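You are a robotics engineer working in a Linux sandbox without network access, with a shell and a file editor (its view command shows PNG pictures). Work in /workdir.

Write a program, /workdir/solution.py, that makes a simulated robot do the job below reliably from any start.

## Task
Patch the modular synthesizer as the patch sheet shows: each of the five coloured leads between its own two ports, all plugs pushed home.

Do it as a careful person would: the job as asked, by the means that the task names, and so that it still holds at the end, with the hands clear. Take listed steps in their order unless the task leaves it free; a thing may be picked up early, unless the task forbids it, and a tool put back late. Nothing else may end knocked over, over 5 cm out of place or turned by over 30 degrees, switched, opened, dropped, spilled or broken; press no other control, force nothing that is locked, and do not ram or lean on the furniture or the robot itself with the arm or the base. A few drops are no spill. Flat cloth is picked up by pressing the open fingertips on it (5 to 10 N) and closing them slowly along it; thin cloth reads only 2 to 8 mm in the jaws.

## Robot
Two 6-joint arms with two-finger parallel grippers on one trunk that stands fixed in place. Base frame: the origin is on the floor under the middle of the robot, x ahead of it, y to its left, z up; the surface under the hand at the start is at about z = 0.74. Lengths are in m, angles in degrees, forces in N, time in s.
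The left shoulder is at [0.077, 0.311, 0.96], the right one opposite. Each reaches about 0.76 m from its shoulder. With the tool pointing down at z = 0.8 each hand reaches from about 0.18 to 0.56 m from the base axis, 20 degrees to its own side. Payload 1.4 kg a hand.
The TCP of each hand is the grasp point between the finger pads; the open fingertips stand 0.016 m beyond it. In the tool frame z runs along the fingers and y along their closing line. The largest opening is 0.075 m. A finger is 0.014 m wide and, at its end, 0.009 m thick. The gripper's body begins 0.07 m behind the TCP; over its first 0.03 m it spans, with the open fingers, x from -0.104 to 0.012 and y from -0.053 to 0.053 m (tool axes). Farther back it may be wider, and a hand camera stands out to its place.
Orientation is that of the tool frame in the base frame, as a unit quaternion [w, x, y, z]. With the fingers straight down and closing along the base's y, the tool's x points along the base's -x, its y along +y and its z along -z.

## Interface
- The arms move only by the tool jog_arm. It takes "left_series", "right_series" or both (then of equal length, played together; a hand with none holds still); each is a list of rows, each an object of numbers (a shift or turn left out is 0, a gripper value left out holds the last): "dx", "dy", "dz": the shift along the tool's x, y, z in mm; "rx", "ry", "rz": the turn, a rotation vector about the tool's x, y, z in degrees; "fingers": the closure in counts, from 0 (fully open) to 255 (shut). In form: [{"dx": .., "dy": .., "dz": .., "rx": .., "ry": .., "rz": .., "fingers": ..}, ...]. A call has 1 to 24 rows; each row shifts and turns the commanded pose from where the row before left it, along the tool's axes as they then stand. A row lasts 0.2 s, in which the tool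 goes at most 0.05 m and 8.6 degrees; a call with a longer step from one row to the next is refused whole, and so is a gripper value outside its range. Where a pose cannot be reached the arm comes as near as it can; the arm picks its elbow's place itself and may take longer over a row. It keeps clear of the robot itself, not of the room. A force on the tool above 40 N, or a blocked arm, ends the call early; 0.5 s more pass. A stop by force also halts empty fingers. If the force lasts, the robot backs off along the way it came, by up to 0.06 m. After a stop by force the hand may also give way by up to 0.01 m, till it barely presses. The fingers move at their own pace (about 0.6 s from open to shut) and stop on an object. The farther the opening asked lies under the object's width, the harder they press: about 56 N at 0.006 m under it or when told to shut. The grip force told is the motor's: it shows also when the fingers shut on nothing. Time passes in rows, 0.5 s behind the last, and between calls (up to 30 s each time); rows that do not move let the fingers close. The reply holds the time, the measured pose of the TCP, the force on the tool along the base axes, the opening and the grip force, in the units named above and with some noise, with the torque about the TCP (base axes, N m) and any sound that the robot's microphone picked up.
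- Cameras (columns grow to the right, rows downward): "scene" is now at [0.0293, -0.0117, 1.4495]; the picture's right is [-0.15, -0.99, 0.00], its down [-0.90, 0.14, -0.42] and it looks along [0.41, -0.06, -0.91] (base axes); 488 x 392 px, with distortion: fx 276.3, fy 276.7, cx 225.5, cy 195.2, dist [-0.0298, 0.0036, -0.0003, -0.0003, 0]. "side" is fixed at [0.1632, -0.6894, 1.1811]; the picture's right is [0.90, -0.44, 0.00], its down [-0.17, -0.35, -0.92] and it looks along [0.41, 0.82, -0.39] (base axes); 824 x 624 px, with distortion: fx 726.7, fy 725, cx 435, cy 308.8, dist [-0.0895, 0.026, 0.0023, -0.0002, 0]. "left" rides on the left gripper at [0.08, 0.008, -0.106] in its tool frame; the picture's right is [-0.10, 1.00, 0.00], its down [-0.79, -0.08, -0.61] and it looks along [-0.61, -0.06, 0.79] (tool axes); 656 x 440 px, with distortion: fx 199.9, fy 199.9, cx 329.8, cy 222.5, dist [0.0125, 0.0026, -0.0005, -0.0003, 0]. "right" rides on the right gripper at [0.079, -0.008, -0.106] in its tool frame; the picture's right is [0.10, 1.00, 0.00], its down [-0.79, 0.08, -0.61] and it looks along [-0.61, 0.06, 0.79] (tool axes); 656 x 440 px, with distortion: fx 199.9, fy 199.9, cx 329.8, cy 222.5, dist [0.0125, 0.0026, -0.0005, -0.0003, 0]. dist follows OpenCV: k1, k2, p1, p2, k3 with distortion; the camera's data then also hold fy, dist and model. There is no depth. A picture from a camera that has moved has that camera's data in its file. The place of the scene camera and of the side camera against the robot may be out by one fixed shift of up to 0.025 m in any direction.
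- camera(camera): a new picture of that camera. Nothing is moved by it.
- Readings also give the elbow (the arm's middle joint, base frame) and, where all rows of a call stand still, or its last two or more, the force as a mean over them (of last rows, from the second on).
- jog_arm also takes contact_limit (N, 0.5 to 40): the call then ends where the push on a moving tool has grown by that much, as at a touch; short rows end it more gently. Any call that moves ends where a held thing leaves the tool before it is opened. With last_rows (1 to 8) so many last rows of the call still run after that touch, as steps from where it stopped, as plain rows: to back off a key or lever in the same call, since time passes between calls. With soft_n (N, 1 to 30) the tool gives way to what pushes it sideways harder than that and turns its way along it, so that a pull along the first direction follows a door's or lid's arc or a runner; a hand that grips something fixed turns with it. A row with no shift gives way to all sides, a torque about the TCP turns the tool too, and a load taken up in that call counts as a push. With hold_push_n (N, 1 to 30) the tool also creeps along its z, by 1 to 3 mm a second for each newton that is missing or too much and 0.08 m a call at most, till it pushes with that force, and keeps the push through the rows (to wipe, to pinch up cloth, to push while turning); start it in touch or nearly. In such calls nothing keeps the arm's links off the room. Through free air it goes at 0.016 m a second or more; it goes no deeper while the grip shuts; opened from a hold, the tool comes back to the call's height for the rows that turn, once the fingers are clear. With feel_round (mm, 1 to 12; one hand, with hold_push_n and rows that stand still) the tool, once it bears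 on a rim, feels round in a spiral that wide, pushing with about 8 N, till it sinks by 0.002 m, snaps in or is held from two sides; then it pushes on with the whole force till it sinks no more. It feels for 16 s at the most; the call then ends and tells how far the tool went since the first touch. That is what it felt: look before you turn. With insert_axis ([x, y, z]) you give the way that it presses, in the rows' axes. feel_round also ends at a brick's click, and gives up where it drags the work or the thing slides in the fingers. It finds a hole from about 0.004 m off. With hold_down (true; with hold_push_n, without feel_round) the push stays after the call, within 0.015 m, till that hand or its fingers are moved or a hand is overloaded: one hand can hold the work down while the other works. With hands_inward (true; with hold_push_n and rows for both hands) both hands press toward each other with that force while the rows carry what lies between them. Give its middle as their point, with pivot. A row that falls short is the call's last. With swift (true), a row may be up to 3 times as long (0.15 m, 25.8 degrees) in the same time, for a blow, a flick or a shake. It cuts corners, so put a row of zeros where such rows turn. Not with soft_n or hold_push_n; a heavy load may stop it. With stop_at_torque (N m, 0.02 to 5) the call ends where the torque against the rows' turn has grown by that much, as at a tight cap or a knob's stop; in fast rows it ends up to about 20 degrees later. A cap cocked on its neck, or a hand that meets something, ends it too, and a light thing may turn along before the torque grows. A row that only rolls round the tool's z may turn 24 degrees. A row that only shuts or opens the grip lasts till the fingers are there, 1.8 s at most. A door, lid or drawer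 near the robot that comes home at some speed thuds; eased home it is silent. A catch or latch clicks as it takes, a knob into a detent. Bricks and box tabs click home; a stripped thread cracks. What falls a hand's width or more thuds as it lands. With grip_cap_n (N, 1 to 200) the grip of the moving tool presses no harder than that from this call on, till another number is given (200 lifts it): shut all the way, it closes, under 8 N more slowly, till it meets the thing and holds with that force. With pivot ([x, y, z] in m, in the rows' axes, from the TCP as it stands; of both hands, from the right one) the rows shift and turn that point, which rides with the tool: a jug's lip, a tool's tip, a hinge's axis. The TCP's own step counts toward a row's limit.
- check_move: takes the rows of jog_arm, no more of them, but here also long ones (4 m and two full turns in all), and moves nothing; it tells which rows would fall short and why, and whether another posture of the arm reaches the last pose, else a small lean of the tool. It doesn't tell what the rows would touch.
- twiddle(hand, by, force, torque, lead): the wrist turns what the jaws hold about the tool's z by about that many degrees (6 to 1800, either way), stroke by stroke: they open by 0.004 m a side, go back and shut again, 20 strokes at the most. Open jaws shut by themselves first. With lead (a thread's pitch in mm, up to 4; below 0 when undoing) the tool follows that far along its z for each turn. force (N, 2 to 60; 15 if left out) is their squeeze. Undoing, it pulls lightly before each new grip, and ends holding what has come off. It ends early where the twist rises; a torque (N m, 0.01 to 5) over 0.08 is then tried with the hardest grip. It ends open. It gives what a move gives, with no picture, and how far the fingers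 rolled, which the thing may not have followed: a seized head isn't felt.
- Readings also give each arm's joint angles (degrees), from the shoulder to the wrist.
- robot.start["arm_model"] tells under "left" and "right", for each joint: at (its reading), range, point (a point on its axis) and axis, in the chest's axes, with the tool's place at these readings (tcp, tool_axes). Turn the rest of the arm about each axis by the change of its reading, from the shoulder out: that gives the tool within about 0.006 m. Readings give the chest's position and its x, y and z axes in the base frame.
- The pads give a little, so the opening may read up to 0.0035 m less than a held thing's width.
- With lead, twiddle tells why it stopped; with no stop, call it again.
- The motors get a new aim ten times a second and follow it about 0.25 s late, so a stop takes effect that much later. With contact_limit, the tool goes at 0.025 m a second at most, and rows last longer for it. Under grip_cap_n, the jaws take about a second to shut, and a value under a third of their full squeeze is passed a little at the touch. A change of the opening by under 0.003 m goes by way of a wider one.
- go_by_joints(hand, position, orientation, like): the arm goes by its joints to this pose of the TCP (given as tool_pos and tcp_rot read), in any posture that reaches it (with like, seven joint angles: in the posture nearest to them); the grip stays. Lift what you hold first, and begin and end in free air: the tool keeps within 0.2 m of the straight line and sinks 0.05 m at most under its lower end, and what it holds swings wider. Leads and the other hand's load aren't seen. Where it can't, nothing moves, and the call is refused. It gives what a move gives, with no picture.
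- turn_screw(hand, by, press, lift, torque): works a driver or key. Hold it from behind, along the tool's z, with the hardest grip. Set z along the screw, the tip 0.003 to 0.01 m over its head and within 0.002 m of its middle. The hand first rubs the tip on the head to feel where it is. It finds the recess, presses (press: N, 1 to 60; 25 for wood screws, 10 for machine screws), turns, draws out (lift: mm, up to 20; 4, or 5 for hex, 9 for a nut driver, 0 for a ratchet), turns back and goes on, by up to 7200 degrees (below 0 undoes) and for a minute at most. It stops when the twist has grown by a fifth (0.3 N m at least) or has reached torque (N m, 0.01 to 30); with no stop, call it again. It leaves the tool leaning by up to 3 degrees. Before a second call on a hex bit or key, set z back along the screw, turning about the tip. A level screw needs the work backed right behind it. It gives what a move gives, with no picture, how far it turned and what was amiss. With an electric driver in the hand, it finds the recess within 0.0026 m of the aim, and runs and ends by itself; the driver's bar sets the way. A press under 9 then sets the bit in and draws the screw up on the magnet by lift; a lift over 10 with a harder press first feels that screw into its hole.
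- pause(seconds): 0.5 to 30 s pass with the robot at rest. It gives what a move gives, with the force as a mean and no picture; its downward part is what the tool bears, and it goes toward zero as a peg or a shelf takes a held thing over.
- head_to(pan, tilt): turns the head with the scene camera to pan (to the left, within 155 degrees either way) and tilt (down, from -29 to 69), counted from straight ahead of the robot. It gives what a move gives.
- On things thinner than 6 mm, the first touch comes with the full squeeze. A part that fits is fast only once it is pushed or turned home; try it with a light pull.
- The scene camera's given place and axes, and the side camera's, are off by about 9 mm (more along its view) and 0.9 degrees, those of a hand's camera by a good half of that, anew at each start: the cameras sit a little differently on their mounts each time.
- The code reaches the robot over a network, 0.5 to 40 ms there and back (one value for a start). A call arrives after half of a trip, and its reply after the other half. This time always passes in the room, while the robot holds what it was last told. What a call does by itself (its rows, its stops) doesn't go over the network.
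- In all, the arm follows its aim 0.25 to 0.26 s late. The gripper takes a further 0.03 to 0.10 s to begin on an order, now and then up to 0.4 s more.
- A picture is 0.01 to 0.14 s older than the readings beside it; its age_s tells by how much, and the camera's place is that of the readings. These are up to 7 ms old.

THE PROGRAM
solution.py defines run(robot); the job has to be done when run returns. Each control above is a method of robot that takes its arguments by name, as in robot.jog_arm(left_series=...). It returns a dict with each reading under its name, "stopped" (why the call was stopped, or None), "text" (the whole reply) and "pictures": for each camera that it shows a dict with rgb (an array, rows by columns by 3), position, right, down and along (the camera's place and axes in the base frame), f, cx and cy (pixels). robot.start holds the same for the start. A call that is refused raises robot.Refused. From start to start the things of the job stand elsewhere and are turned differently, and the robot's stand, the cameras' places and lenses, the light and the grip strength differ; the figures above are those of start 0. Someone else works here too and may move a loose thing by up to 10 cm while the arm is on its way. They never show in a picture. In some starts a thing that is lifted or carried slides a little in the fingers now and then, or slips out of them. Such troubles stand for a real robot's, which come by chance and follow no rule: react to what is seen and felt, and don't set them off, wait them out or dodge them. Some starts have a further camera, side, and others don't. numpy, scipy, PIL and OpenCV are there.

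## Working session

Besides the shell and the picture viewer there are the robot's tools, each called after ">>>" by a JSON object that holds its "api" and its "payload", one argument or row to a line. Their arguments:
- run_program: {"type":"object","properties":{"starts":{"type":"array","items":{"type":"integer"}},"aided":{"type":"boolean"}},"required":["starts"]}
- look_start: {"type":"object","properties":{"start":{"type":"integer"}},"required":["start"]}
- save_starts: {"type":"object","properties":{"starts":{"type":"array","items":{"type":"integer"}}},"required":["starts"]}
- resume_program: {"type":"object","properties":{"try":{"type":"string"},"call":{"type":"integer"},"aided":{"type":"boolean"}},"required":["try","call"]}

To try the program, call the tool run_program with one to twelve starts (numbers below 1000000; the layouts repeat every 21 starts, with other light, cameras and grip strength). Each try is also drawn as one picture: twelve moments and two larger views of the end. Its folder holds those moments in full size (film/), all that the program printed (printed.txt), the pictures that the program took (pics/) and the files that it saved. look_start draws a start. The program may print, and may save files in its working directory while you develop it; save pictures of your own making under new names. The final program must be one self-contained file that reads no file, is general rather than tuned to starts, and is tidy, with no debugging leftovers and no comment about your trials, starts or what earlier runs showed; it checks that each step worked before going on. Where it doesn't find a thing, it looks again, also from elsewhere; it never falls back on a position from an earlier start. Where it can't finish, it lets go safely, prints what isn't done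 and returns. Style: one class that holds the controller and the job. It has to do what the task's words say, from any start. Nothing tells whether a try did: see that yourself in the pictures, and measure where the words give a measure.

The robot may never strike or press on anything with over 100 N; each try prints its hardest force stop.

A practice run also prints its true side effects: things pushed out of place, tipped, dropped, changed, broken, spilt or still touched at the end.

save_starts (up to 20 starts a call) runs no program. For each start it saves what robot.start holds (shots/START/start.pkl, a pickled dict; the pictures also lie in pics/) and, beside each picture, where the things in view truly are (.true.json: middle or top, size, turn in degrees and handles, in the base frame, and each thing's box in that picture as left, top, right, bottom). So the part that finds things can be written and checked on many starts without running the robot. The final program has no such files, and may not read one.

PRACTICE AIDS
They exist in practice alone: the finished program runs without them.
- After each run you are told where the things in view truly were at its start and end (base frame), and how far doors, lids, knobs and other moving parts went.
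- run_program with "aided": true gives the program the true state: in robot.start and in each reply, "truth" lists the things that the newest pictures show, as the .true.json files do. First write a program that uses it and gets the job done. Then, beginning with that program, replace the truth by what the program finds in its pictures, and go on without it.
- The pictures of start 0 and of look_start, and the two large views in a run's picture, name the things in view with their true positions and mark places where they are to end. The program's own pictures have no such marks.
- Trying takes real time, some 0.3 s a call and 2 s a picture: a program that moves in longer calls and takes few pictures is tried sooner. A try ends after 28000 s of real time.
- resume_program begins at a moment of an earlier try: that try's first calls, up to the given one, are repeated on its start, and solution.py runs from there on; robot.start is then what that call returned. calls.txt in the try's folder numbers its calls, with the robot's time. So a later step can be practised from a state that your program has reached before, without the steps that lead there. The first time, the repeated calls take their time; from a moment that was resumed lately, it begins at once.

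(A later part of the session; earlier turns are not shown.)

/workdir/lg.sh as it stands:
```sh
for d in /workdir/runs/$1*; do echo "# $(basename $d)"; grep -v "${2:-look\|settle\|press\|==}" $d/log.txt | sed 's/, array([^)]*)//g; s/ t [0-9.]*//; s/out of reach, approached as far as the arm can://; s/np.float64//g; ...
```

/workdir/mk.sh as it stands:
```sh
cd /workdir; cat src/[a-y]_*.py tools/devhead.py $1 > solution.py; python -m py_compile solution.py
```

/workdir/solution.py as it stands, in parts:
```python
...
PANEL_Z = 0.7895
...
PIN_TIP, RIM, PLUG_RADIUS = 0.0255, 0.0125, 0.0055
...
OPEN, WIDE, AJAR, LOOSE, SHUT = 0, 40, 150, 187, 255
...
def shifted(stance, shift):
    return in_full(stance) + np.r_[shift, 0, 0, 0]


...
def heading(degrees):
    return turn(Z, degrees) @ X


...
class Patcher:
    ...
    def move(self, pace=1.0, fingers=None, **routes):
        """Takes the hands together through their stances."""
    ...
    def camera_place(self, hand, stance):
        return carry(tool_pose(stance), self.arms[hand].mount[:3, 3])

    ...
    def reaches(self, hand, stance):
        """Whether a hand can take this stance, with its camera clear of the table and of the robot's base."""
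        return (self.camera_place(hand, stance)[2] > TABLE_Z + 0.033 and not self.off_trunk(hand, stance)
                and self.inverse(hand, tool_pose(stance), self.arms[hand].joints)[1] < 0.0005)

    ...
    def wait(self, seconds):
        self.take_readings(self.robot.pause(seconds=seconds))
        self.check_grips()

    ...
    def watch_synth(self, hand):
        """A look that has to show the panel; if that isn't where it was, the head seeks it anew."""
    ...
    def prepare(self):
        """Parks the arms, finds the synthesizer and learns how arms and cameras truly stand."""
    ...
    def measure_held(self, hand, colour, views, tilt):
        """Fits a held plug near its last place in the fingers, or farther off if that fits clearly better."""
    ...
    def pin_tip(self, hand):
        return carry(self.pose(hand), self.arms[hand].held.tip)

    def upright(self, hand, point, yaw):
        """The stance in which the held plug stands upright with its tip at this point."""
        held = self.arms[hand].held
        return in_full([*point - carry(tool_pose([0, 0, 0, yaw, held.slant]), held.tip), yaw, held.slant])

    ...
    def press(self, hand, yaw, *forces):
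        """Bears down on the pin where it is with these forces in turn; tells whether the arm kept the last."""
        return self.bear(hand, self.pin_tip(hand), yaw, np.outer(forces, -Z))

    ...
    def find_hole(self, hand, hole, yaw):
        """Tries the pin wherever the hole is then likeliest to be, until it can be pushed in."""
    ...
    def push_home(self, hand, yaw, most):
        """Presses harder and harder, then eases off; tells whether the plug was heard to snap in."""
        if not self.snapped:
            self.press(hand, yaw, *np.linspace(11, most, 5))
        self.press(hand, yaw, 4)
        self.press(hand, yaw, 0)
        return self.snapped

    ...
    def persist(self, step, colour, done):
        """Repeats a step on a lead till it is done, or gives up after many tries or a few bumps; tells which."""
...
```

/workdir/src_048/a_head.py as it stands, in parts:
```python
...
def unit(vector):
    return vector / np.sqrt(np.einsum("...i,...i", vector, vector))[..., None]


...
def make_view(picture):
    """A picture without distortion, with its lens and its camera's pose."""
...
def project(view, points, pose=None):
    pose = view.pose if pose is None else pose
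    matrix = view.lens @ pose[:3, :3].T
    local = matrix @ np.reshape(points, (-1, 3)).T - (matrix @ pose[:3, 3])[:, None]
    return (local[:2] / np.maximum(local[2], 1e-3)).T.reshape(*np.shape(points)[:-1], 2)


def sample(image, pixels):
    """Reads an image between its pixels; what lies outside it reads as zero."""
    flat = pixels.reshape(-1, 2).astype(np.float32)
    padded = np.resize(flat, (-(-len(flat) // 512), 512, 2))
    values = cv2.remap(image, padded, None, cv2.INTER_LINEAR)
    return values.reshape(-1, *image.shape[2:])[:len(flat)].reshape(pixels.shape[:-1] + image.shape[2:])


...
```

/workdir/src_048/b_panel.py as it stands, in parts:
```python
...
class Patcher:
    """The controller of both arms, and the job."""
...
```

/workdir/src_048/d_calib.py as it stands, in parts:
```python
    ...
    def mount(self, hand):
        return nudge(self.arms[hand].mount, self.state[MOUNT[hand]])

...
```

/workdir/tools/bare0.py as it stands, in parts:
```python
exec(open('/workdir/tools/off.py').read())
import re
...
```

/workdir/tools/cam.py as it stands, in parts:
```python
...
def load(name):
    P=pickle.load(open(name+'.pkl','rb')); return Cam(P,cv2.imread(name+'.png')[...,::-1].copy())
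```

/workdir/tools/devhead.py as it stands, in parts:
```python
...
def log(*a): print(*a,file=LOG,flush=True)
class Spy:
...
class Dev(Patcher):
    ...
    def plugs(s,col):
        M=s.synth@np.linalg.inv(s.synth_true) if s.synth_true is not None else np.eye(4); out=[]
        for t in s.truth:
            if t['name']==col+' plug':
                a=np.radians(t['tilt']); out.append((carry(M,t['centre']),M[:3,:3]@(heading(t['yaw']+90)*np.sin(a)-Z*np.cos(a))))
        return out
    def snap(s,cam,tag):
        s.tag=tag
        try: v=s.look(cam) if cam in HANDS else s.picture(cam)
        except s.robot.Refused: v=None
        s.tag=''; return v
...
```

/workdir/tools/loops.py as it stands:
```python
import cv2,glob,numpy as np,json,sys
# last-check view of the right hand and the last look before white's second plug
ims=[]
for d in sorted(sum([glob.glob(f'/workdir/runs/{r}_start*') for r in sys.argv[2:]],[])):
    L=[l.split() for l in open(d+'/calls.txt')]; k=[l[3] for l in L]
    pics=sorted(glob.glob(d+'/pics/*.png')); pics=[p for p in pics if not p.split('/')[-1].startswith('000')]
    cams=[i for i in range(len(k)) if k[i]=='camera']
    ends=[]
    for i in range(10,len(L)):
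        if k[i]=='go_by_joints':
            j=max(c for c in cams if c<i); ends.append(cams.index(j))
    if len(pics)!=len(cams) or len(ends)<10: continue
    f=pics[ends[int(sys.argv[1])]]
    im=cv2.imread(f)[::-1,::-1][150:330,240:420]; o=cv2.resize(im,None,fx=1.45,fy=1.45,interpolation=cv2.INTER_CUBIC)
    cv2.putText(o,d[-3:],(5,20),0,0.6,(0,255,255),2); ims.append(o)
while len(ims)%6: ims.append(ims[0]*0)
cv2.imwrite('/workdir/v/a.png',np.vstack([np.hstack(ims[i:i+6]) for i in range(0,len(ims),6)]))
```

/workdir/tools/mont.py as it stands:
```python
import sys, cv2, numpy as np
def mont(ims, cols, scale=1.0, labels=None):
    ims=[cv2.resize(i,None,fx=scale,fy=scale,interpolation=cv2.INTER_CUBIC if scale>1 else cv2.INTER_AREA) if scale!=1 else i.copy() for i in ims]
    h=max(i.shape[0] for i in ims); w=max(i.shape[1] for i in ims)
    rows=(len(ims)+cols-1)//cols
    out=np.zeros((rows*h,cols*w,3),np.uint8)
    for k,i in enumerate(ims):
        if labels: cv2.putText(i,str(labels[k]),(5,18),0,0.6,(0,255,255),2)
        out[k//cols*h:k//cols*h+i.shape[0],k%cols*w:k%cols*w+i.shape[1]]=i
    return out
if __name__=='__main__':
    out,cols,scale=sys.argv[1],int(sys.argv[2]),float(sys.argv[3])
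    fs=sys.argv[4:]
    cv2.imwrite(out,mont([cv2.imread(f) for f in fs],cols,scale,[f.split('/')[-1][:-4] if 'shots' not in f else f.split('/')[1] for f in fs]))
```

View /workdir/v/a.png

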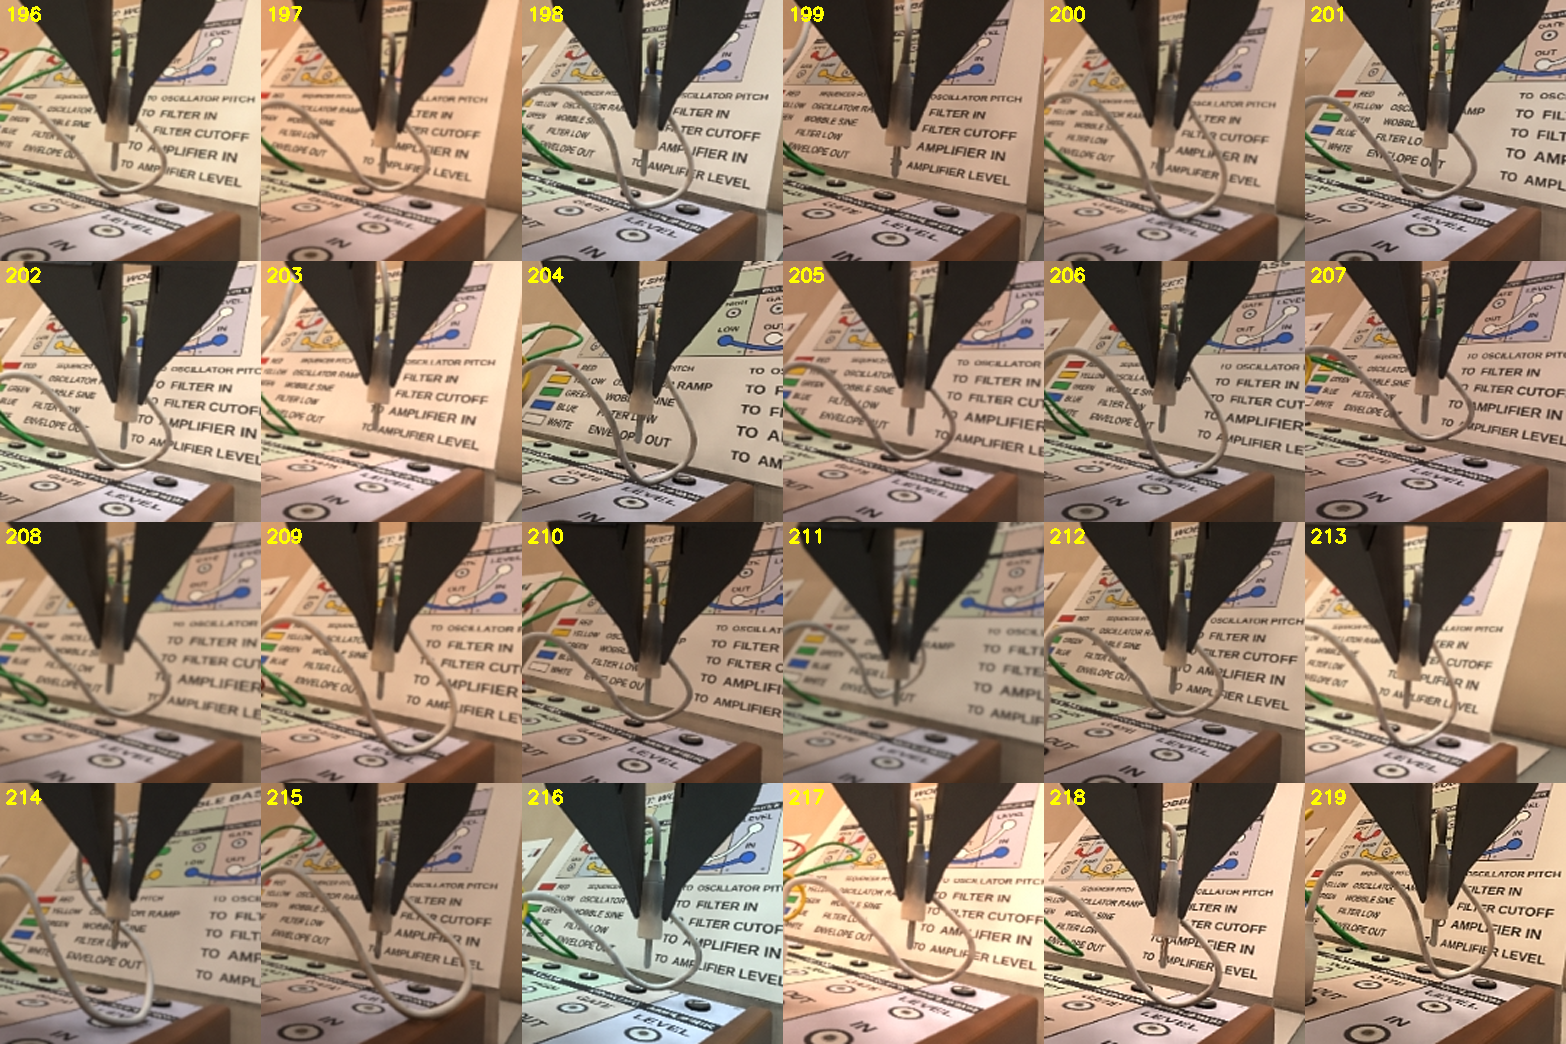

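```bash
cd /workdir; python tools/loops.py -1 047 048; python - <<'EOF'
import cv2
im=cv2.imread('/workdir/v/a.png'); cv2.imwrite('/workdir/v/a.png',cv2.resize(im,None,fx=.8,fy=.8,interpolation=cv2.INTER_AREA))
EOF
grep -n "press -" runs/044_start17*/log.txt runs/045*/log.txt runs/046*/log.txt | awk '{print $3}' | sort | uniq -c
```

```text
    115 -11
    110 -14
     75 -17
     38 -20
      4 -23
    116 -3
    116 -7
```

View /workdir/v/a.png

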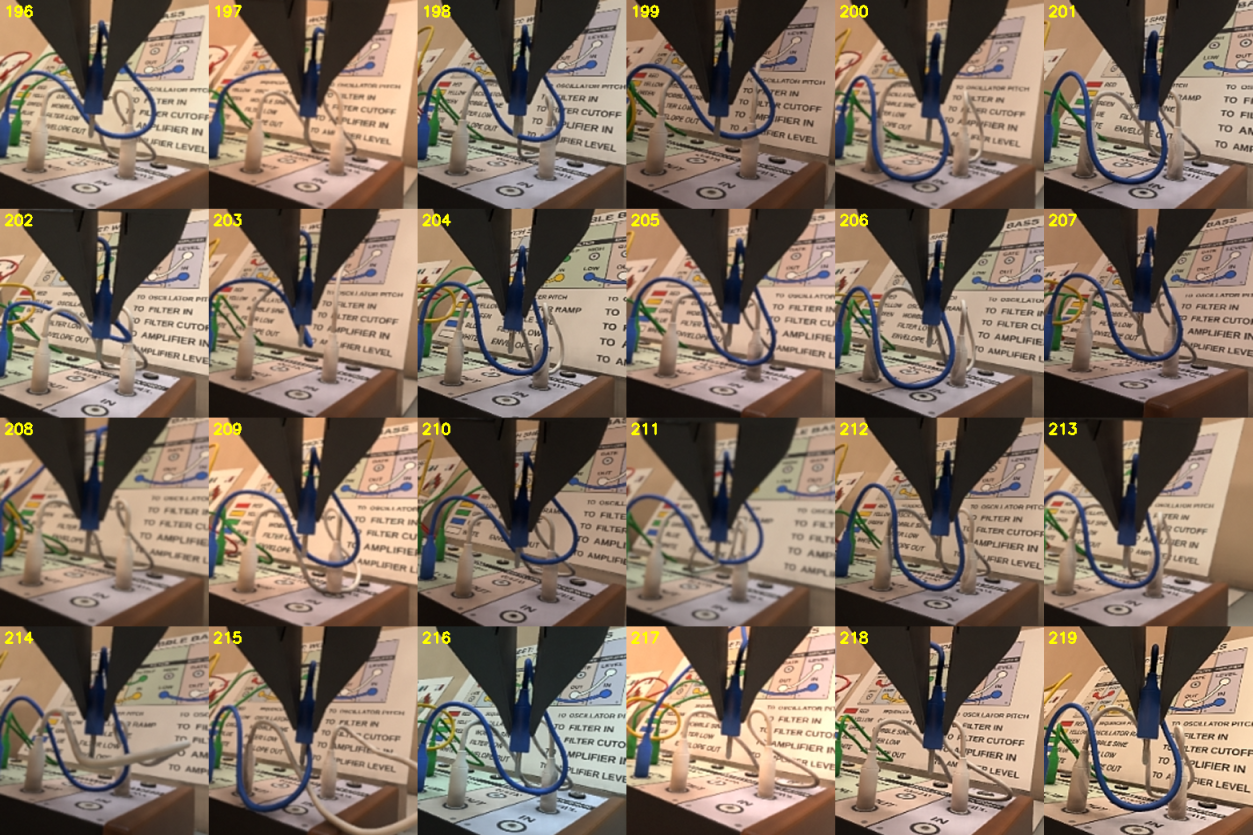

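```bash
cd /workdir; cat > e22.py <<'EOF'
class Loop(Dev):
    col='white'
    def plug_in(s,h,col,port):
        global PANEL_YAW
        if h=='left':
            s.wait(25); k=int(abs(s.robot.start['pictures']['scene']['rgb'].astype(int).sum()))%2
            PANEL_YAW=-10 if k and s.reaches(h,s.upright(h,s.hole(port)-0.012*Z,-10)) else -32; log('LEFTYAW',PANEL_YAW)
            Dev.plug_in(s,h,col,port); PANEL_YAW=-32; return
        s.move(pace=0.6,fingers=OPEN,left=[*s.hole(port)+(-0.04,0.15,0.09),-62,48]); s.wait(15)
        for n,yaw in enumerate((55,32,10,55,-10)):
            try: s.variant(h,col,port,yaw,n)
            except Setback as e: log('SB',e); break
        raise SystemError('end')
    def true(s,col,port):
        s.snap('left',s.lab); P=s.plugs(col); return round(1000*(min(P,key=lambda p:np.linalg.norm(p[0]-s.hole(port)))[0][2]-PANEL_Z-RIM),1) if P else None
    def variant(s,h,col,port,yaw,n):
        hole=s.hole(port); s.lab=f'v{n}y{yaw}'
        s.move(pace=0.6,**{h:s.upright(h,hole+(-0.02,-0.13,0.07),50)})
        for back,height in ((0.035,0.06),(0,0.03)):
            st=s.upright(h,hole-back*heading(yaw)+height*Z,yaw)
            s.move(pace=0.6,**{h:shifted(st,max(PANEL_Z+0.04-s.camera_place(h,st)[2],0)*Z)})
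            s.measure_held(h,col,[s.watch_synth(h)],0.01)
        hole=s.hole(port); s.snapped=False
        if not s.find_hole(h,hole,yaw): log('VAR',s.lab,'no hole'); s.true(col,port); return
        out=[]
        for most in (20,26):
            ok=s.push_home(h,yaw,most); z0=s.pin_tip(h)[2]; out+=[most,ok,round(1000*(z0-PANEL_Z),1),s.true(col,port)]
            if ok: break
        for force in (3,7,11,14,17,20,23):
            s.press(h,yaw,-force); out.append(f'{force}>{1000*(s.pin_tip(h)[2]-z0):.1f}')
            if s.pin_tip(h)[2]>PANEL_Z: break
        log('VAR',s.lab,s.pecks,*out)
        s.move(pace=0.5,**{h:s.upright(h,hole+0.07*Z,yaw)})
def run(robot):
    import traceback
    try:
        s=Loop(Spy(robot)); s.robot.most=5; s.most_setbacks=5; s.prepare(); s.persist(s.advance,s.col,s.is_patched)
    except Exception as e: log(traceback.format_exc()[-500:] if not isinstance(e,SystemError) else 'ABORT')
    print(len(s.home),s.robot.time)
EOF
sh mk.sh e22.py
```

```text
(no output)
```

>>> {"api": "run_program", "payload": {
  "starts": [209,214,215,204,213,200],
  "aided": true
}}

```text
start 209: the program ran to its end; ended at 444 s after 318 calls; force stops 0; side effects: ms white lead b is still touched; picture: runs/049_start209/film.png
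truly, at the start (base frame, m): red synth lead middle [0.304, 0.029, 0.743]; red plug middle [0.397, 0.034, 0.746], turned -100.0 degrees; red plug middle [0.398, -0.004, 0.746], turned -101.0 degrees; yellow synth lead middle [0.341, 0.252, 0.743]; yellow plug middle [0.429, 0.294, 0.746], turned -77.0 degrees; yellow plug middle [0.438, 0.253, 0.746], turned -77.0 degrees; green synth lead middle [0.445, -0.129, 0.743]; green plug middle [0.542, -0.141, 0.746], turned -109.0 degrees; green plug middle [0.528, -0.18, 0.746], turned -109.0 degrees; blue synth lead middle [0.293, 0.191, 0.743]; blue plug middle [0.387, 0.217, 0.746], turned -87.0 degrees; blue plug middle [0.39, 0.175, 0.746], turned -87.0 degrees; white synth lead middle [0.29, 0.094, 0.743]; white plug middle [0.387, 0.116, 0.746], turned -87.0 degrees; white plug middle [0.384, 0.088, 0.746], turned -81.0 degrees; brown mailer left front ear middle [0.304, -0.368, 0.741], turned to -0.0 degrees (shut 90.0, open 0.0)
truly, at the end (base frame, m): red synth lead middle [0.304, 0.029, 0.743]; red plug middle [0.397, 0.034, 0.746], turned -100.0 degrees; red plug middle [0.398, -0.004, 0.746], turned -101.0 degrees; yellow synth lead middle [0.341, 0.252, 0.743]; yellow plug middle [0.429, 0.294, 0.746], turned -77.0 degrees; yellow plug middle [0.438, 0.253, 0.746], turned -77.0 degrees; green synth lead middle [0.445, -0.129, 0.743]; green plug middle [0.542, -0.141, 0.746], turned -109.0 degrees; green plug middle [0.528, -0.18, 0.746], turned -109.0 degrees; blue synth lead middle [0.293, 0.191, 0.743]; blue plug middle [0.387, 0.217, 0.746], turned -87.0 degrees; blue plug middle [0.39, 0.175, 0.746], turned -87.0 degrees; white synth lead middle [0.568, -0.017, 0.865]; white plug middle [0.512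, 0.03, 0.802], turned 94.0 degrees; white plug middle [0.557, -0.016, 0.881], turned -10.0 degrees; modular synthesizer middle [0.564, 0.125, 0.766], turned -90.0 degrees
truly, parts that move: brown mailer left front ear turns from 90 (shut) to 0 (open) degrees: -0 at the start, -0 to -0 on the way, -0 at the end; brown mailer left inner wall turns from 90 (shut) to 0 (open) degrees: -0 at the start, -0 to -0 on the way, -0 at the end
1 444.5

start 214: the program ran to its end; ended at 326 s after 200 calls; force stops 0; side effects: ms white lead b is still touched; picture: runs/049_start214/film.png
truly, at the start (base frame, m): red synth lead middle [0.288, -0.089, 0.743]; red plug middle [0.383, -0.069, 0.746], turned -91.0 degrees; red plug middle [0.383, -0.111, 0.746], turned -91.0 degrees; yellow synth lead middle [0.443, 0.225, 0.743]; yellow plug middle [0.541, 0.229, 0.746], turned -100.0 degrees; yellow plug middle [0.534, 0.188, 0.746], turned -100.0 degrees; green synth lead middle [0.291, -0.232, 0.743]; green plug middle [0.365, -0.167, 0.746], turned -61.0 degrees; green plug middle [0.385, -0.204, 0.746], turned -61.0 degrees; blue synth lead middle [0.288, 0.075, 0.743]; blue plug middle [0.375, 0.119, 0.746], turned -75.0 degrees; blue plug middle [0.386, 0.079, 0.746], turned -75.0 degrees; white synth lead middle [0.316, -0.009, 0.743]; white plug middle [0.409, 0.024, 0.746], turned -83.0 degrees; white plug middle [0.414, -0.018, 0.746], turned -83.0 degrees; low block middle [0.305, 0.318, 0.755], turned -94.0 degrees
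truly, at the end (base frame, m): red synth lead middle [0.288, -0.089, 0.743]; red plug middle [0.383, -0.069, 0.746], turned -91.0 degrees; red plug middle [0.383, -0.111, 0.746], turned -91.0 degrees; yellow synth lead middle [0.443, 0.225, 0.743]; yellow plug middle [0.541, 0.229, 0.746], turned -100.0 degrees; yellow plug middle [0.534, 0.188, 0.746], turned -100.0 degrees; green synth lead middle [0.291, -0.232, 0.743]; green plug middle [0.365, -0.167, 0.746], turned -61.0 degrees; green plug middle [0.385, -0.204, 0.746], turned -61.0 degrees; blue synth lead middle [0.288, 0.075, 0.743]; blue plug middle [0.375, 0.119, 0.746], turned -75.0 degrees; blue plug middle [0.386, 0.079, 0.746], turned -75.0 degrees; white synth lead middle [0.538, -0.2, 0.852]; white plug middle [0.501, -0.144, 0.802], turned 63.0 degrees; white plug middle [0.543, -0.189, 0.874], turned -12.0 degrees; modular synthesizer middle [0.55, -0.046, 0.766], turned -88.0 degrees
truly, parts that move: brown mailer left inner wall turns from 90 (shut) to 0 (open) degrees: -0 at the start, -0 to -0 on the way, -0 at the end
1 325.5

start 215: the program ran to its end; ended at 368 s after 261 calls; force stops 0; side effects: ms white lead b is still touched; picture: runs/049_start215/film.png
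truly, at the start (base frame, m): red synth lead middle [0.308, -0.126, 0.743]; red plug middle [0.4, -0.094, 0.746], turned -83.0 degrees; red plug middle [0.405, -0.136, 0.746], turned -83.0 degrees; yellow synth lead middle [0.301, 0.159, 0.743]; yellow plug middle [0.386, 0.208, 0.746], turned -72.0 degrees; yellow plug middle [0.398, 0.168, 0.746], turned -72.0 degrees; green synth lead middle [0.337, -0.245, 0.743]; green plug middle [0.428, -0.207, 0.746], turned -80.0 degrees; green plug middle [0.435, -0.248, 0.746], turned -80.0 degrees; blue synth lead middle [0.299, 0.087, 0.743]; blue plug middle [0.394, 0.112, 0.746], turned -87.0 degrees; blue plug middle [0.396, 0.07, 0.746], turned -87.0 degrees; white synth lead middle [0.318, -0.022, 0.743]; white plug middle [0.401, 0.03, 0.746], turned -71.0 degrees; white plug middle [0.415, -0.01, 0.746], turned -71.0 degrees; low block middle [0.305, 0.318, 0.755], turned -94.0 degrees
truly, at the end (base frame, m): red synth lead middle [0.308, -0.126, 0.743]; red plug middle [0.4, -0.094, 0.746], turned -83.0 degrees; red plug middle [0.405, -0.136, 0.746], turned -83.0 degrees; yellow synth lead middle [0.301, 0.159, 0.743]; yellow plug middle [0.386, 0.208, 0.746], turned -72.0 degrees; yellow plug middle [0.398, 0.168, 0.746], turned -72.0 degrees; green synth lead middle [0.337, -0.245, 0.743]; green plug middle [0.428, -0.207, 0.746], turned -80.0 degrees; green plug middle [0.435, -0.248, 0.746], turned -80.0 degrees; blue synth lead middle [0.299, 0.087, 0.743]; blue plug middle [0.394, 0.112, 0.746], turned -87.0 degrees; blue plug middle [0.396, 0.07, 0.746], turned -87.0 degrees; white synth lead middle [0.564, -0.131, 0.863]; white plug middle [0.505, -0.1, 0.802], turned 73.0 degrees; white plug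 middle [0.548, -0.146, 0.875], turned -12.0 degrees; modular synthesizer middle [0.554, -0.003, 0.766], turned -88.0 degrees
truly, parts that move: brown mailer left inner wall turns from 90 (shut) to 0 (open) degrees: -0 at the start, -0 to -0 on the way, -0 at the end
1 367.6

start 204: the program ran to its end; ended at 289 s after 179 calls; force stops 0; side effects: ms white lead b is still touched; picture: runs/049_start204/film.png
truly, at the start (base frame, m): red synth lead middle [0.304, -0.126, 0.76]; red plug middle [0.387, -0.083, 0.748], turned -153.0 degrees; red plug middle [0.399, -0.122, 0.746], turned -87.0 degrees; yellow synth lead middle [0.287, 0.127, 0.743]; yellow plug middle [0.368, 0.181, 0.746], turned -69.0 degrees; yellow plug middle [0.383, 0.142, 0.746], turned -69.0 degrees; green synth lead middle [0.234, -0.13, 0.742]; green plug middle [0.33, -0.107, 0.746], turned -88.0 degrees; green plug middle [0.33, -0.149, 0.746], turned -90.0 degrees; blue synth lead middle [0.285, 0.038, 0.743]; blue plug middle [0.369, 0.088, 0.746], turned -71.0 degrees; blue plug middle [0.383, 0.049, 0.746], turned -71.0 degrees; white synth lead middle [0.33, -0.031, 0.743]; white plug middle [0.421, 0.003, 0.746], turned -81.0 degrees; white plug middle [0.428, -0.037, 0.746], turned -81.0 degrees; modular synthesizer middle [0.549, 0.005, 0.766], turned -90.0 degrees
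truly, at the end (base frame, m): red synth lead middle [0.306, -0.126, 0.76]; red plug middle [0.39, -0.083, 0.747], turned -152.0 degrees; red plug middle [0.399, -0.122, 0.746], turned -85.0 degrees; yellow synth lead middle [0.287, 0.127, 0.743]; yellow plug middle [0.368, 0.181, 0.746], turned -69.0 degrees; yellow plug middle [0.383, 0.142, 0.746], turned -69.0 degrees; green synth lead middle [0.234, -0.13, 0.742]; green plug middle [0.33, -0.107, 0.746], turned -88.0 degrees; green plug middle [0.33, -0.149, 0.746], turned -90.0 degrees; blue synth lead middle [0.285, 0.038, 0.743]; blue plug middle [0.369, 0.088, 0.746], turned -71.0 degrees; blue plug middle [0.383, 0.049, 0.746], turned -71.0 degrees; white synth lead middle [0.548, -0.141, 0.866]; white plug middle [0.498, -0.091, 0.802], turned 147.0 degrees; white plug middle [0.54, -0.143, 0.874], turned 47.0 degrees; modular synthesizer middle [0.549, 0.005, 0.766], turned -90.0 degrees
truly, parts that move: brown mailer left inner wall turns from 90 (shut) to 0 (open) degrees: -0 at the start, -0 to -0 on the way, -0 at the end
1 289.2

start 213: the program ran to its end; ended at 331 s after 220 calls; force stops 0; side effects: ms white lead b is still touched; picture: runs/049_start213/film.png
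truly, at the start (base frame, m): red synth lead middle [0.306, 0.024, 0.743]; red plug middle [0.402, 0.037, 0.746], turned -95.0 degrees; red plug middle [0.399, -0.005, 0.746], turned -95.0 degrees; yellow synth lead middle [0.297, 0.285, 0.743]; yellow plug middle [0.387, 0.323, 0.746], turned -79.0 degrees; yellow plug middle [0.395, 0.282, 0.746], turned -79.0 degrees; green synth lead middle [0.308, -0.074, 0.743]; green plug middle [0.406, -0.082, 0.746], turned -107.0 degrees; green plug middle [0.393, -0.122, 0.746], turned -107.0 degrees; blue synth lead middle [0.306, 0.188, 0.743]; blue plug middle [0.402, 0.207, 0.746], turned -91.0 degrees; blue plug middle [0.401, 0.165, 0.746], turned -91.0 degrees; white synth lead middle [0.297, 0.093, 0.743]; white plug middle [0.393, 0.115, 0.746], turned -89.0 degrees; white plug middle [0.393, 0.073, 0.746], turned -89.0 degrees; short block middle [0.385, 0.418, 0.767], turned -86.0 degrees
truly, at the end (base frame, m): red synth lead middle [0.306, 0.024, 0.743]; red plug middle [0.402, 0.037, 0.746], turned -95.0 degrees; red plug middle [0.399, -0.005, 0.746], turned -95.0 degrees; yellow synth lead middle [0.297, 0.285, 0.743]; yellow plug middle [0.387, 0.323, 0.746], turned -79.0 degrees; yellow plug middle [0.395, 0.282, 0.746], turned -79.0 degrees; green synth lead middle [0.308, -0.074, 0.743]; green plug middle [0.406, -0.082, 0.746], turned -107.0 degrees; green plug middle [0.393, -0.122, 0.746], turned -107.0 degrees; blue synth lead middle [0.306, 0.188, 0.743]; blue plug middle [0.402, 0.207, 0.746], turned -91.0 degrees; blue plug middle [0.401, 0.165, 0.746], turned -91.0 degrees; white synth lead middle [0.563, -0.089, 0.863]; white plug middle [0.505, -0.042, 0.802], turned 87.0 degrees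; white plug middle [0.551, -0.091, 0.877], turned -13.0 degrees; modular synthesizer middle [0.552, 0.056, 0.766], turned -88.0 degrees
truly, parts that move: brown mailer left inner wall turns from 90 (shut) to 0 (open) degrees: -0 at the start, -0 to -0 on the way, -0 at the end; brown mailer left front ear turns from 90 (shut) to 0 (open) degrees: -0 at the start, -0 to -0 on the way, -0 at the end
1 331.1

start 200: the program ran to its end; ended at 324 s after 205 calls; force stops 0; side effects: ms white lead b is still touched; picture: runs/049_start200/film.png
truly, at the start (base frame, m): red synth lead middle [0.308, -0.137, 0.744]; red plug middle [0.384, -0.076, 0.746], turned -62.0 degrees; red plug middle [0.401, -0.108, 0.746], turned -63.0 degrees; yellow synth lead middle [0.413, 0.174, 0.743]; yellow plug middle [0.488, 0.236, 0.746], turned -62.0 degrees; yellow plug middle [0.507, 0.199, 0.746], turned -62.0 degrees; green synth lead middle [0.324, -0.203, 0.743]; green plug middle [0.422, -0.197, 0.746], turned -98.0 degrees; green plug middle [0.416, -0.237, 0.746], turned -99.0 degrees; blue synth lead middle [0.32, 0.096, 0.743]; blue plug middle [0.413, 0.124, 0.746], turned -86.0 degrees; blue plug middle [0.416, 0.082, 0.746], turned -86.0 degrees; white synth lead middle [0.294, -0.019, 0.743]; white plug middle [0.38, 0.029, 0.746], turned -73.0 degrees; white plug middle [0.392, -0.011, 0.746], turned -73.0 degrees; low block middle [0.305, 0.395, 0.755], turned -86.0 degrees
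truly, at the end (base frame, m): red synth lead middle [0.308, -0.137, 0.744]; red plug middle [0.384, -0.076, 0.746], turned -62.0 degrees; red plug middle [0.401, -0.108, 0.746], turned -63.0 degrees; yellow synth lead middle [0.413, 0.174, 0.743]; yellow plug middle [0.488, 0.236, 0.746], turned -62.0 degrees; yellow plug middle [0.507, 0.199, 0.746], turned -62.0 degrees; green synth lead middle [0.324, -0.203, 0.743]; green plug middle [0.422, -0.197, 0.746], turned -98.0 degrees; green plug middle [0.416, -0.237, 0.746], turned -99.0 degrees; blue synth lead middle [0.32, 0.096, 0.743]; blue plug middle [0.413, 0.124, 0.746], turned -86.0 degrees; blue plug middle [0.416, 0.082, 0.746], turned -86.0 degrees; white synth lead middle [0.557, -0.188, 0.86]; white plug middle [0.496, -0.149, 0.802], turned 105.0 degrees; white plug middle [0.538, -0.198, 0.874], turned -9.0 degrees; modular synthesizer middle [0.547, -0.053, 0.766], turned -89.0 degrees
truly, parts that move: brown mailer left inner wall turns from 90 (shut) to 0 (open) degrees: -0 at the start, -0 to -0 on the way, -0 at the end
1 323.5
```

```bash
cd /workdir; for d in runs/049_start*; do echo "# $d"; grep "VAR\|LEFTYAW\|SB\|SETBACK\|STOP\|Error" $d/log.txt | sed 's/np.float64//g; s/VAR //' | cut -c1-170; done; ls runs/049_start209/*_v* | head -20 | xargs -n1 basename | tr '\n' ' '
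```

```text
# runs/049_start200
LEFTYAW -10
v0y55 1 20 True -16.2 0.0 3>1.4 7>1.8 11>4.7 14>80.2
v1y32 1 20 True -16.2 0.0 3>1.4 7>2.2 11>5.7 14>76.9
v2y10 1 20 True -15.9 0.0 3>0.8 7>2.4 11>2.8 14>6.0 17>69.6
v3y55 4 20 True -17.2 0.0 3>0.9 7>2.1 11>6.1 14>72.1
v4y-10 1 20 True -15.3 0.0 3>0.9 7>1.9 11>2.6 14>5.4 17>92.8
# runs/049_start204
LEFTYAW -32
v0y55 1 20 True -14.6 0.0 3>1.3 7>1.7 11>3.8 14>64.4
v1y32 1 20 True -14.9 0.0 3>0.9 7>2.2 11>2.9 14>8.6 17>117.5
v2y10 1 20 True -13.5 0.0 3>0.4 7>1.4 11>2.1 14>4.3 17>20.9
v3y55 1 20 True -14.6 0.0 3>1.1 7>2.2 11>3.3 14>12.2 17>107.4
v4y-10 1 20 True -13.3 0.0 3>0.5 7>2.3 11>2.5 14>6.1 17>100.2
# runs/049_start209
LEFTYAW -10
v0y55 2 20 True -13.4 0.0 3>1.1 7>2.5 11>3.3 14>5.3 17>90.0
v1y32 1 20 False -9.8 4.0 26 True -14.2 0.0 3>1.4 7>2.6 11>4.1 14>1.7 17>12.3 20>168.2
v2y10 2 20 False -10.2 4.0 26 True -14.1 0.0 3>1.4 7>3.1 11>4.2 14>1.9 17>108.6
v3y55 2 20 False -10.9 4.0 26 True -14.1 0.0 3>1.4 7>2.3 11>4.3 14>10.2 17>138.1
v4y-10 10 20 True -12.6 0.0 3>1.3 7>2.2 11>4.4 14>35.4
# runs/049_start213
LEFTYAW -32
v0y55 1 20 True -14.1 0.0 3>1.0 7>2.6 11>3.8 14>7.5 17>118.2
v1y32 1 20 True -13.6 0.0 3>0.5 7>1.8 11>3.5 14>0.4 17>104.7
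v2y10 2 20 True -13.6 0.0 3>1.9 7>3.3 11>3.6 14>6.3 17>4.2 20>156.6
v3y55 1 20 True -14.9 0.0 3>0.9 7>2.4 11>4.1 14>5.9 17>70.6
v4y-10 2 20 True -12.7 0.0 3>-0.5 7>2.3 11>4.8 14>42.3
# runs/049_start214
LEFTYAW -32
v0y55 2 20 True -14.3 0.0 3>0.7 7>2.0 11>5.9 14>77.1
v1y32 1 20 True -13.7 0.0 3>0.4 7>2.0 11>2.9 14>6.7 17>109.6
v2y10 1 20 True -13.7 0.0 3>0.9 7>1.8 11>2.3 14>4.6 17>28.1
v3y55 2 20 True -14.3 0.0 3>1.0 7>2.2 11>4.5 14>63.7
v4y-10 1 20 True -14.3 0.0 3>0.7 7>1.8 11>3.3 14>32.0
# runs/049_start215
LEFTYAW -32
v0y55 1 20 True -14.5 0.0 3>1.0 7>2.1 11>4.2 14>69.2
v1y32 1 20 True -13.9 0.0 3>0.7 7>1.4 11>2.7 14>3.5 17>6.6 20>139.6
v2y10 5 20 True -14.1 0.0 3>0.6 7>2.1 11>3.5 14>4.4 17>0.8 20>2.1 23>172.0
v3y55 3 20 True -14.1 0.0 3>0.5 7>1.6 11>6.5 14>102.9
v4y-10 6 20 True -14.7 0.0 3>1.0 7>1.6 11>4.5 14>41.6
029_left_v0y55.pkl 029_left_v0y55.png 032_left_v1y32.pkl 032_left_v1y32.png 033_left_v1y32.pkl 033_left_v1y32.png 036_left_v2y10.pkl 036_left_v2y10.png 037_left_v2y10.pkl 037_left_v2y10.png 040_left_v3y55.pkl 040_left_v3y55.png 041_left_v3y55.pkl 041_left_v3y55.png 044_left_v4y-10.pkl 044_left_v4y-10.png 
```

```bash
cd /workdir; cat > tools/loops2.py <<'EOF'
import cv2,glob,numpy as np,pickle,sys
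exec(open('/workdir/tools/off.py').read())
rows=[]
for d in sorted(glob.glob(f'/workdir/runs/{sys.argv[1]}_start*')):
    ims=[]
    for f in sorted(glob.glob(d+'/*_v*.pkl'))[:8]:
        P=pickle.load(open(f,'rb')); s=Patcher.__new__(Patcher); s.__dict__.update(P['ctl']); P['rgb']=cv2.imread(f[:-4]+'.png'); v=make_view(P)
        pose=s.pose('left')@s.mount('left'); c=s.hole(sys.argv[2])+0.02*Z; r=unit(np.cross(c-pose[:3,3],Z)); u=unit(np.cross(r,c-pose[:3,3]))
        g=np.linspace(-.05,.05,195); o=sample(v.rgb,project(v,c+g[None,:,None]*r-g[:,None,None]*u,pose)); o=(255*o**.9).astype(np.uint8).copy()
        cv2.putText(o,d[-3:]+f.split('_')[-1][:-4],(3,14),0,0.45,(0,0,255),1); ims.append(o)
    rows.append(np.hstack(ims+[ims[0]*0]*(8-len(ims))))
cv2.imwrite('/workdir/v/a.png',np.vstack(rows))
EOF
timeout 200 python tools/loops2.py 049 "AMPLIFIER LEVEL"
```

```text
(no output)
```

View /workdir/v/a.png

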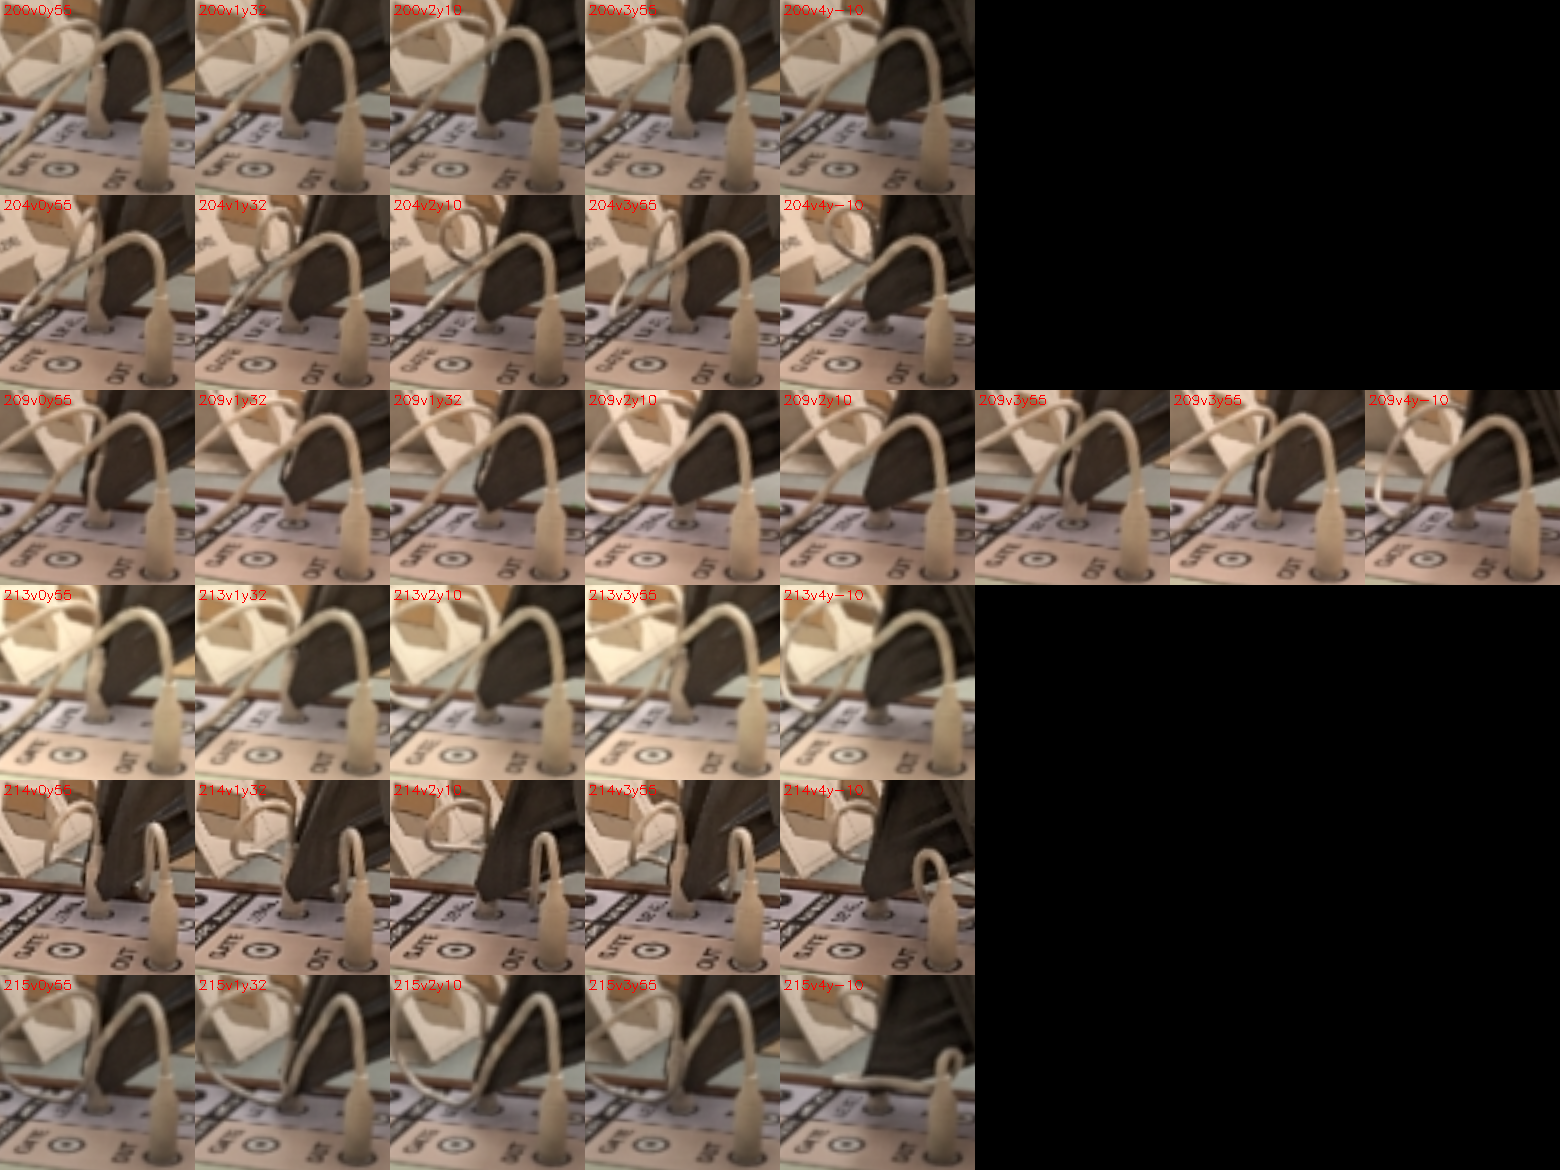

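```bash
cd /workdir; cat > tools/depths.py <<'EOF'
import glob,re,sys,numpy as np
ok={'left':[],'right':[]}; no=[]; pecks=[]
for f in sorted(sum([glob.glob(f'/workdir/runs/{r}_start*/log.txt') for r in sys.argv[1:]],[])):
    L=open(f).read().split('\n'); z=None; snap=False; fresh=False
    for l in L:
        if 'heard' in l and 'snap' in l: snap=True
        if l.startswith('hole'): hand=l.split()[1]; pecks.append((int(l.split()[-1]),f.split('/')[-2],hand))
        if l.startswith('  peck'): snap=False
        m=re.match(r'  press (\S+) \[(.*)\]',l)
        if m and float(m[1])==4: fresh=True
        elif m and float(m[1])==0 and fresh:
            z=float(m[2].split()[-1]); (ok[hand] if snap else no).append(z); fresh=False; snap=False
        elif m: fresh=False
for h in ok: print(h,len(ok[h]),np.percentile(ok[h],[0,5,25,50,75,90,95,98,100]).round(1))
print('no snap',len(no),np.sort(no).round(1))
print('pecks',np.bincount([p[0] for p in pecks]))
EOF
python tools/depths.py 039 040 042 044 045; grep -h "^hole left" runs/049*/log.txt | tr '\n' '|'
```

```text
left 258 [-15.6 -15.  -14.1 -13.5 -13.  -12.4 -12.1 -11.5 -10.9]
right 232 [-16.4 -15.6 -14.5 -13.9 -13.3 -12.7 -12.4 -11.8 -10.8]
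no snap 93 [-13.6 -13.  -13.  -12.8 -12.8 -12.7 -12.7 -12.7 -12.6 -12.6 -12.6 -12.5
 -12.3 -11.9 -11.9 -11.8 -11.7 -11.6 -11.6 -11.5 -11.5 -11.5 -11.4 -11.4
 -11.4 -11.4 -11.3 -11.3 -11.2 -11.2 -11.2 -11.  -10.9 -10.9 -10.9 -10.8
 -10.8 -10.7 -10.6 -10.6 -10.6 -10.6 -10.5 -10.4 -10.4 -10.3 -10.3 -10.3
 -10.2 -10.1 -10.  -10.  -10.   -9.9  -9.9  -9.8  -9.8  -9.8  -9.8  -9.8
  -9.7  -9.7  -9.7  -9.5  -9.3  -9.2  -9.1  -9.1  -9.   -9.   -9.   -8.9
  -8.9  -8.8  -8.7  -8.7  -8.7  -8.6  -8.5  -8.5  -8.4  -8.2  -8.   -7.8
  -7.4  -7.4  -7.3  -7.2  -6.8  -6.5  -2.4  -2.   -1.9]
pecks [  0 365  68  34  12  14   4   4   6   3   0   1  16]
hole left True 1|hole left True 1|hole left True 2|hole left True 2|hole left True 2|hole left True 2|
```

```bash
cd /workdir; cat > tools/depths2.py <<'EOF'
import glob,re,sys,numpy as np
for f in sorted(sum([glob.glob(f'/workdir/runs/{r}_start*/log.txt') for r in sys.argv[1:]],[])):
    L=open(f).read().split('\n'); snap=False; fresh=False; seq=[]; out=[]; col=''
    for l in L+['hole x']:
        if l.startswith('== advance'): c2=l.split()[2][0]
        if 'heard' in l and 'snap' in l: snap=True
        if l.startswith('hole') or l.startswith('== check'):
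            if len(seq)>1: out.append(col+':'+','.join(seq))
            seq=[]; col=c2+l.split()[1][0].upper()
        if l.startswith('  peck'): snap=False
        m=re.match(r'  press (\S+) \[(.*)\]',l)
        if m and float(m[1])==4: fresh=True
        elif m and float(m[1])==0 and fresh:
            seq.append(str(-float(m[2].split()[-1]))+'*'*snap); fresh=False; snap=False
        elif m: fresh=False
    if out: print(f.split('/')[-2].replace('_start','_'),' '.join(out),end=' | ')
EOF
python tools/depths2.py 039 040 042 044 045
```

```text
039_108 yL:9.9,13.5* bL:7.3,14.7* | 039_110 yL:9.1,13.9* bL:9.2,13.1* | 039_112 rL:9.8,14.2* | 039_113 bR:11.6,13.7* | 039_115 rL:9.7,13.4* yR:8.7,13.6* wR:11.7,15.8* | 039_119 yR:10.0,14.7* wR:11.4,15.0* bR:11.2,15.4* | 040_126 rL:10.4,15.1* bR:8.4,12.9* | 040_128 rR:11.2,16.3* yR:8.7,13.9* | 040_132 yR:8.9,13.1* wL:8.7,15.4* | 040_135 bR:9.7,10.6,11.4 bR:10.8,13.1* | 040_140 rL:10.6,15.0* | 040_145 rL:11.0,15.6* | 042_157 gL:9.8,14.9* | 042_158 yR:9.9,14.2* | 042_159 rL:9.8,14.6* bL:7.4,13.2* | 042_160 rR:9.5,12.1* yR:9.7,13.2* | 042_161 wL:7.2,12.3* | 042_162 bR:11.3,14.8* | 044_171 yR:6.8,13.5* bR:8.6,13.4* gR:11.4,12.8,12.7 gR:10.0,11.4,10.9 gL:10.8,14.8* yL:11.8,13.9* yR:10.0,11.6,12.7 yR:8.8,12.6,13.6 yR:10.7,11.9,12.6 yR:11.2,11.5,12.3 | 044_172 yL:8.5,13.3* wR:10.9,13.8* gR:12.5,13.9* | 044_174 gR:10.2,14.3* wR:10.6,14.0* | 044_175 yR:9.1,14.9* | 044_176 bR:12.8,14.6* rL:11.9,15.3* | 044_177 yR:10.1,14.5* | 044_178 gR:7.4,10.4,11.3 gR:6.5,10.3,13.0* yR:8.2,12.5* | 044_180 gL:9.8,14.6* yL:8.5,13.6* | 045_185 yL:10.3,13.5* yR:7.8,13.3* wR:10.5,15.1* bR:9.0,13.2* | 045_186 yL:8.0,14.0* yR:10.3,11.5,13.0 yR:9.8,10.9,12.6 yR:9.0,13.9* | 045_188 wR:10.6,11.5,12.7 | 045_191 yR:8.9,13.5* | 
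```

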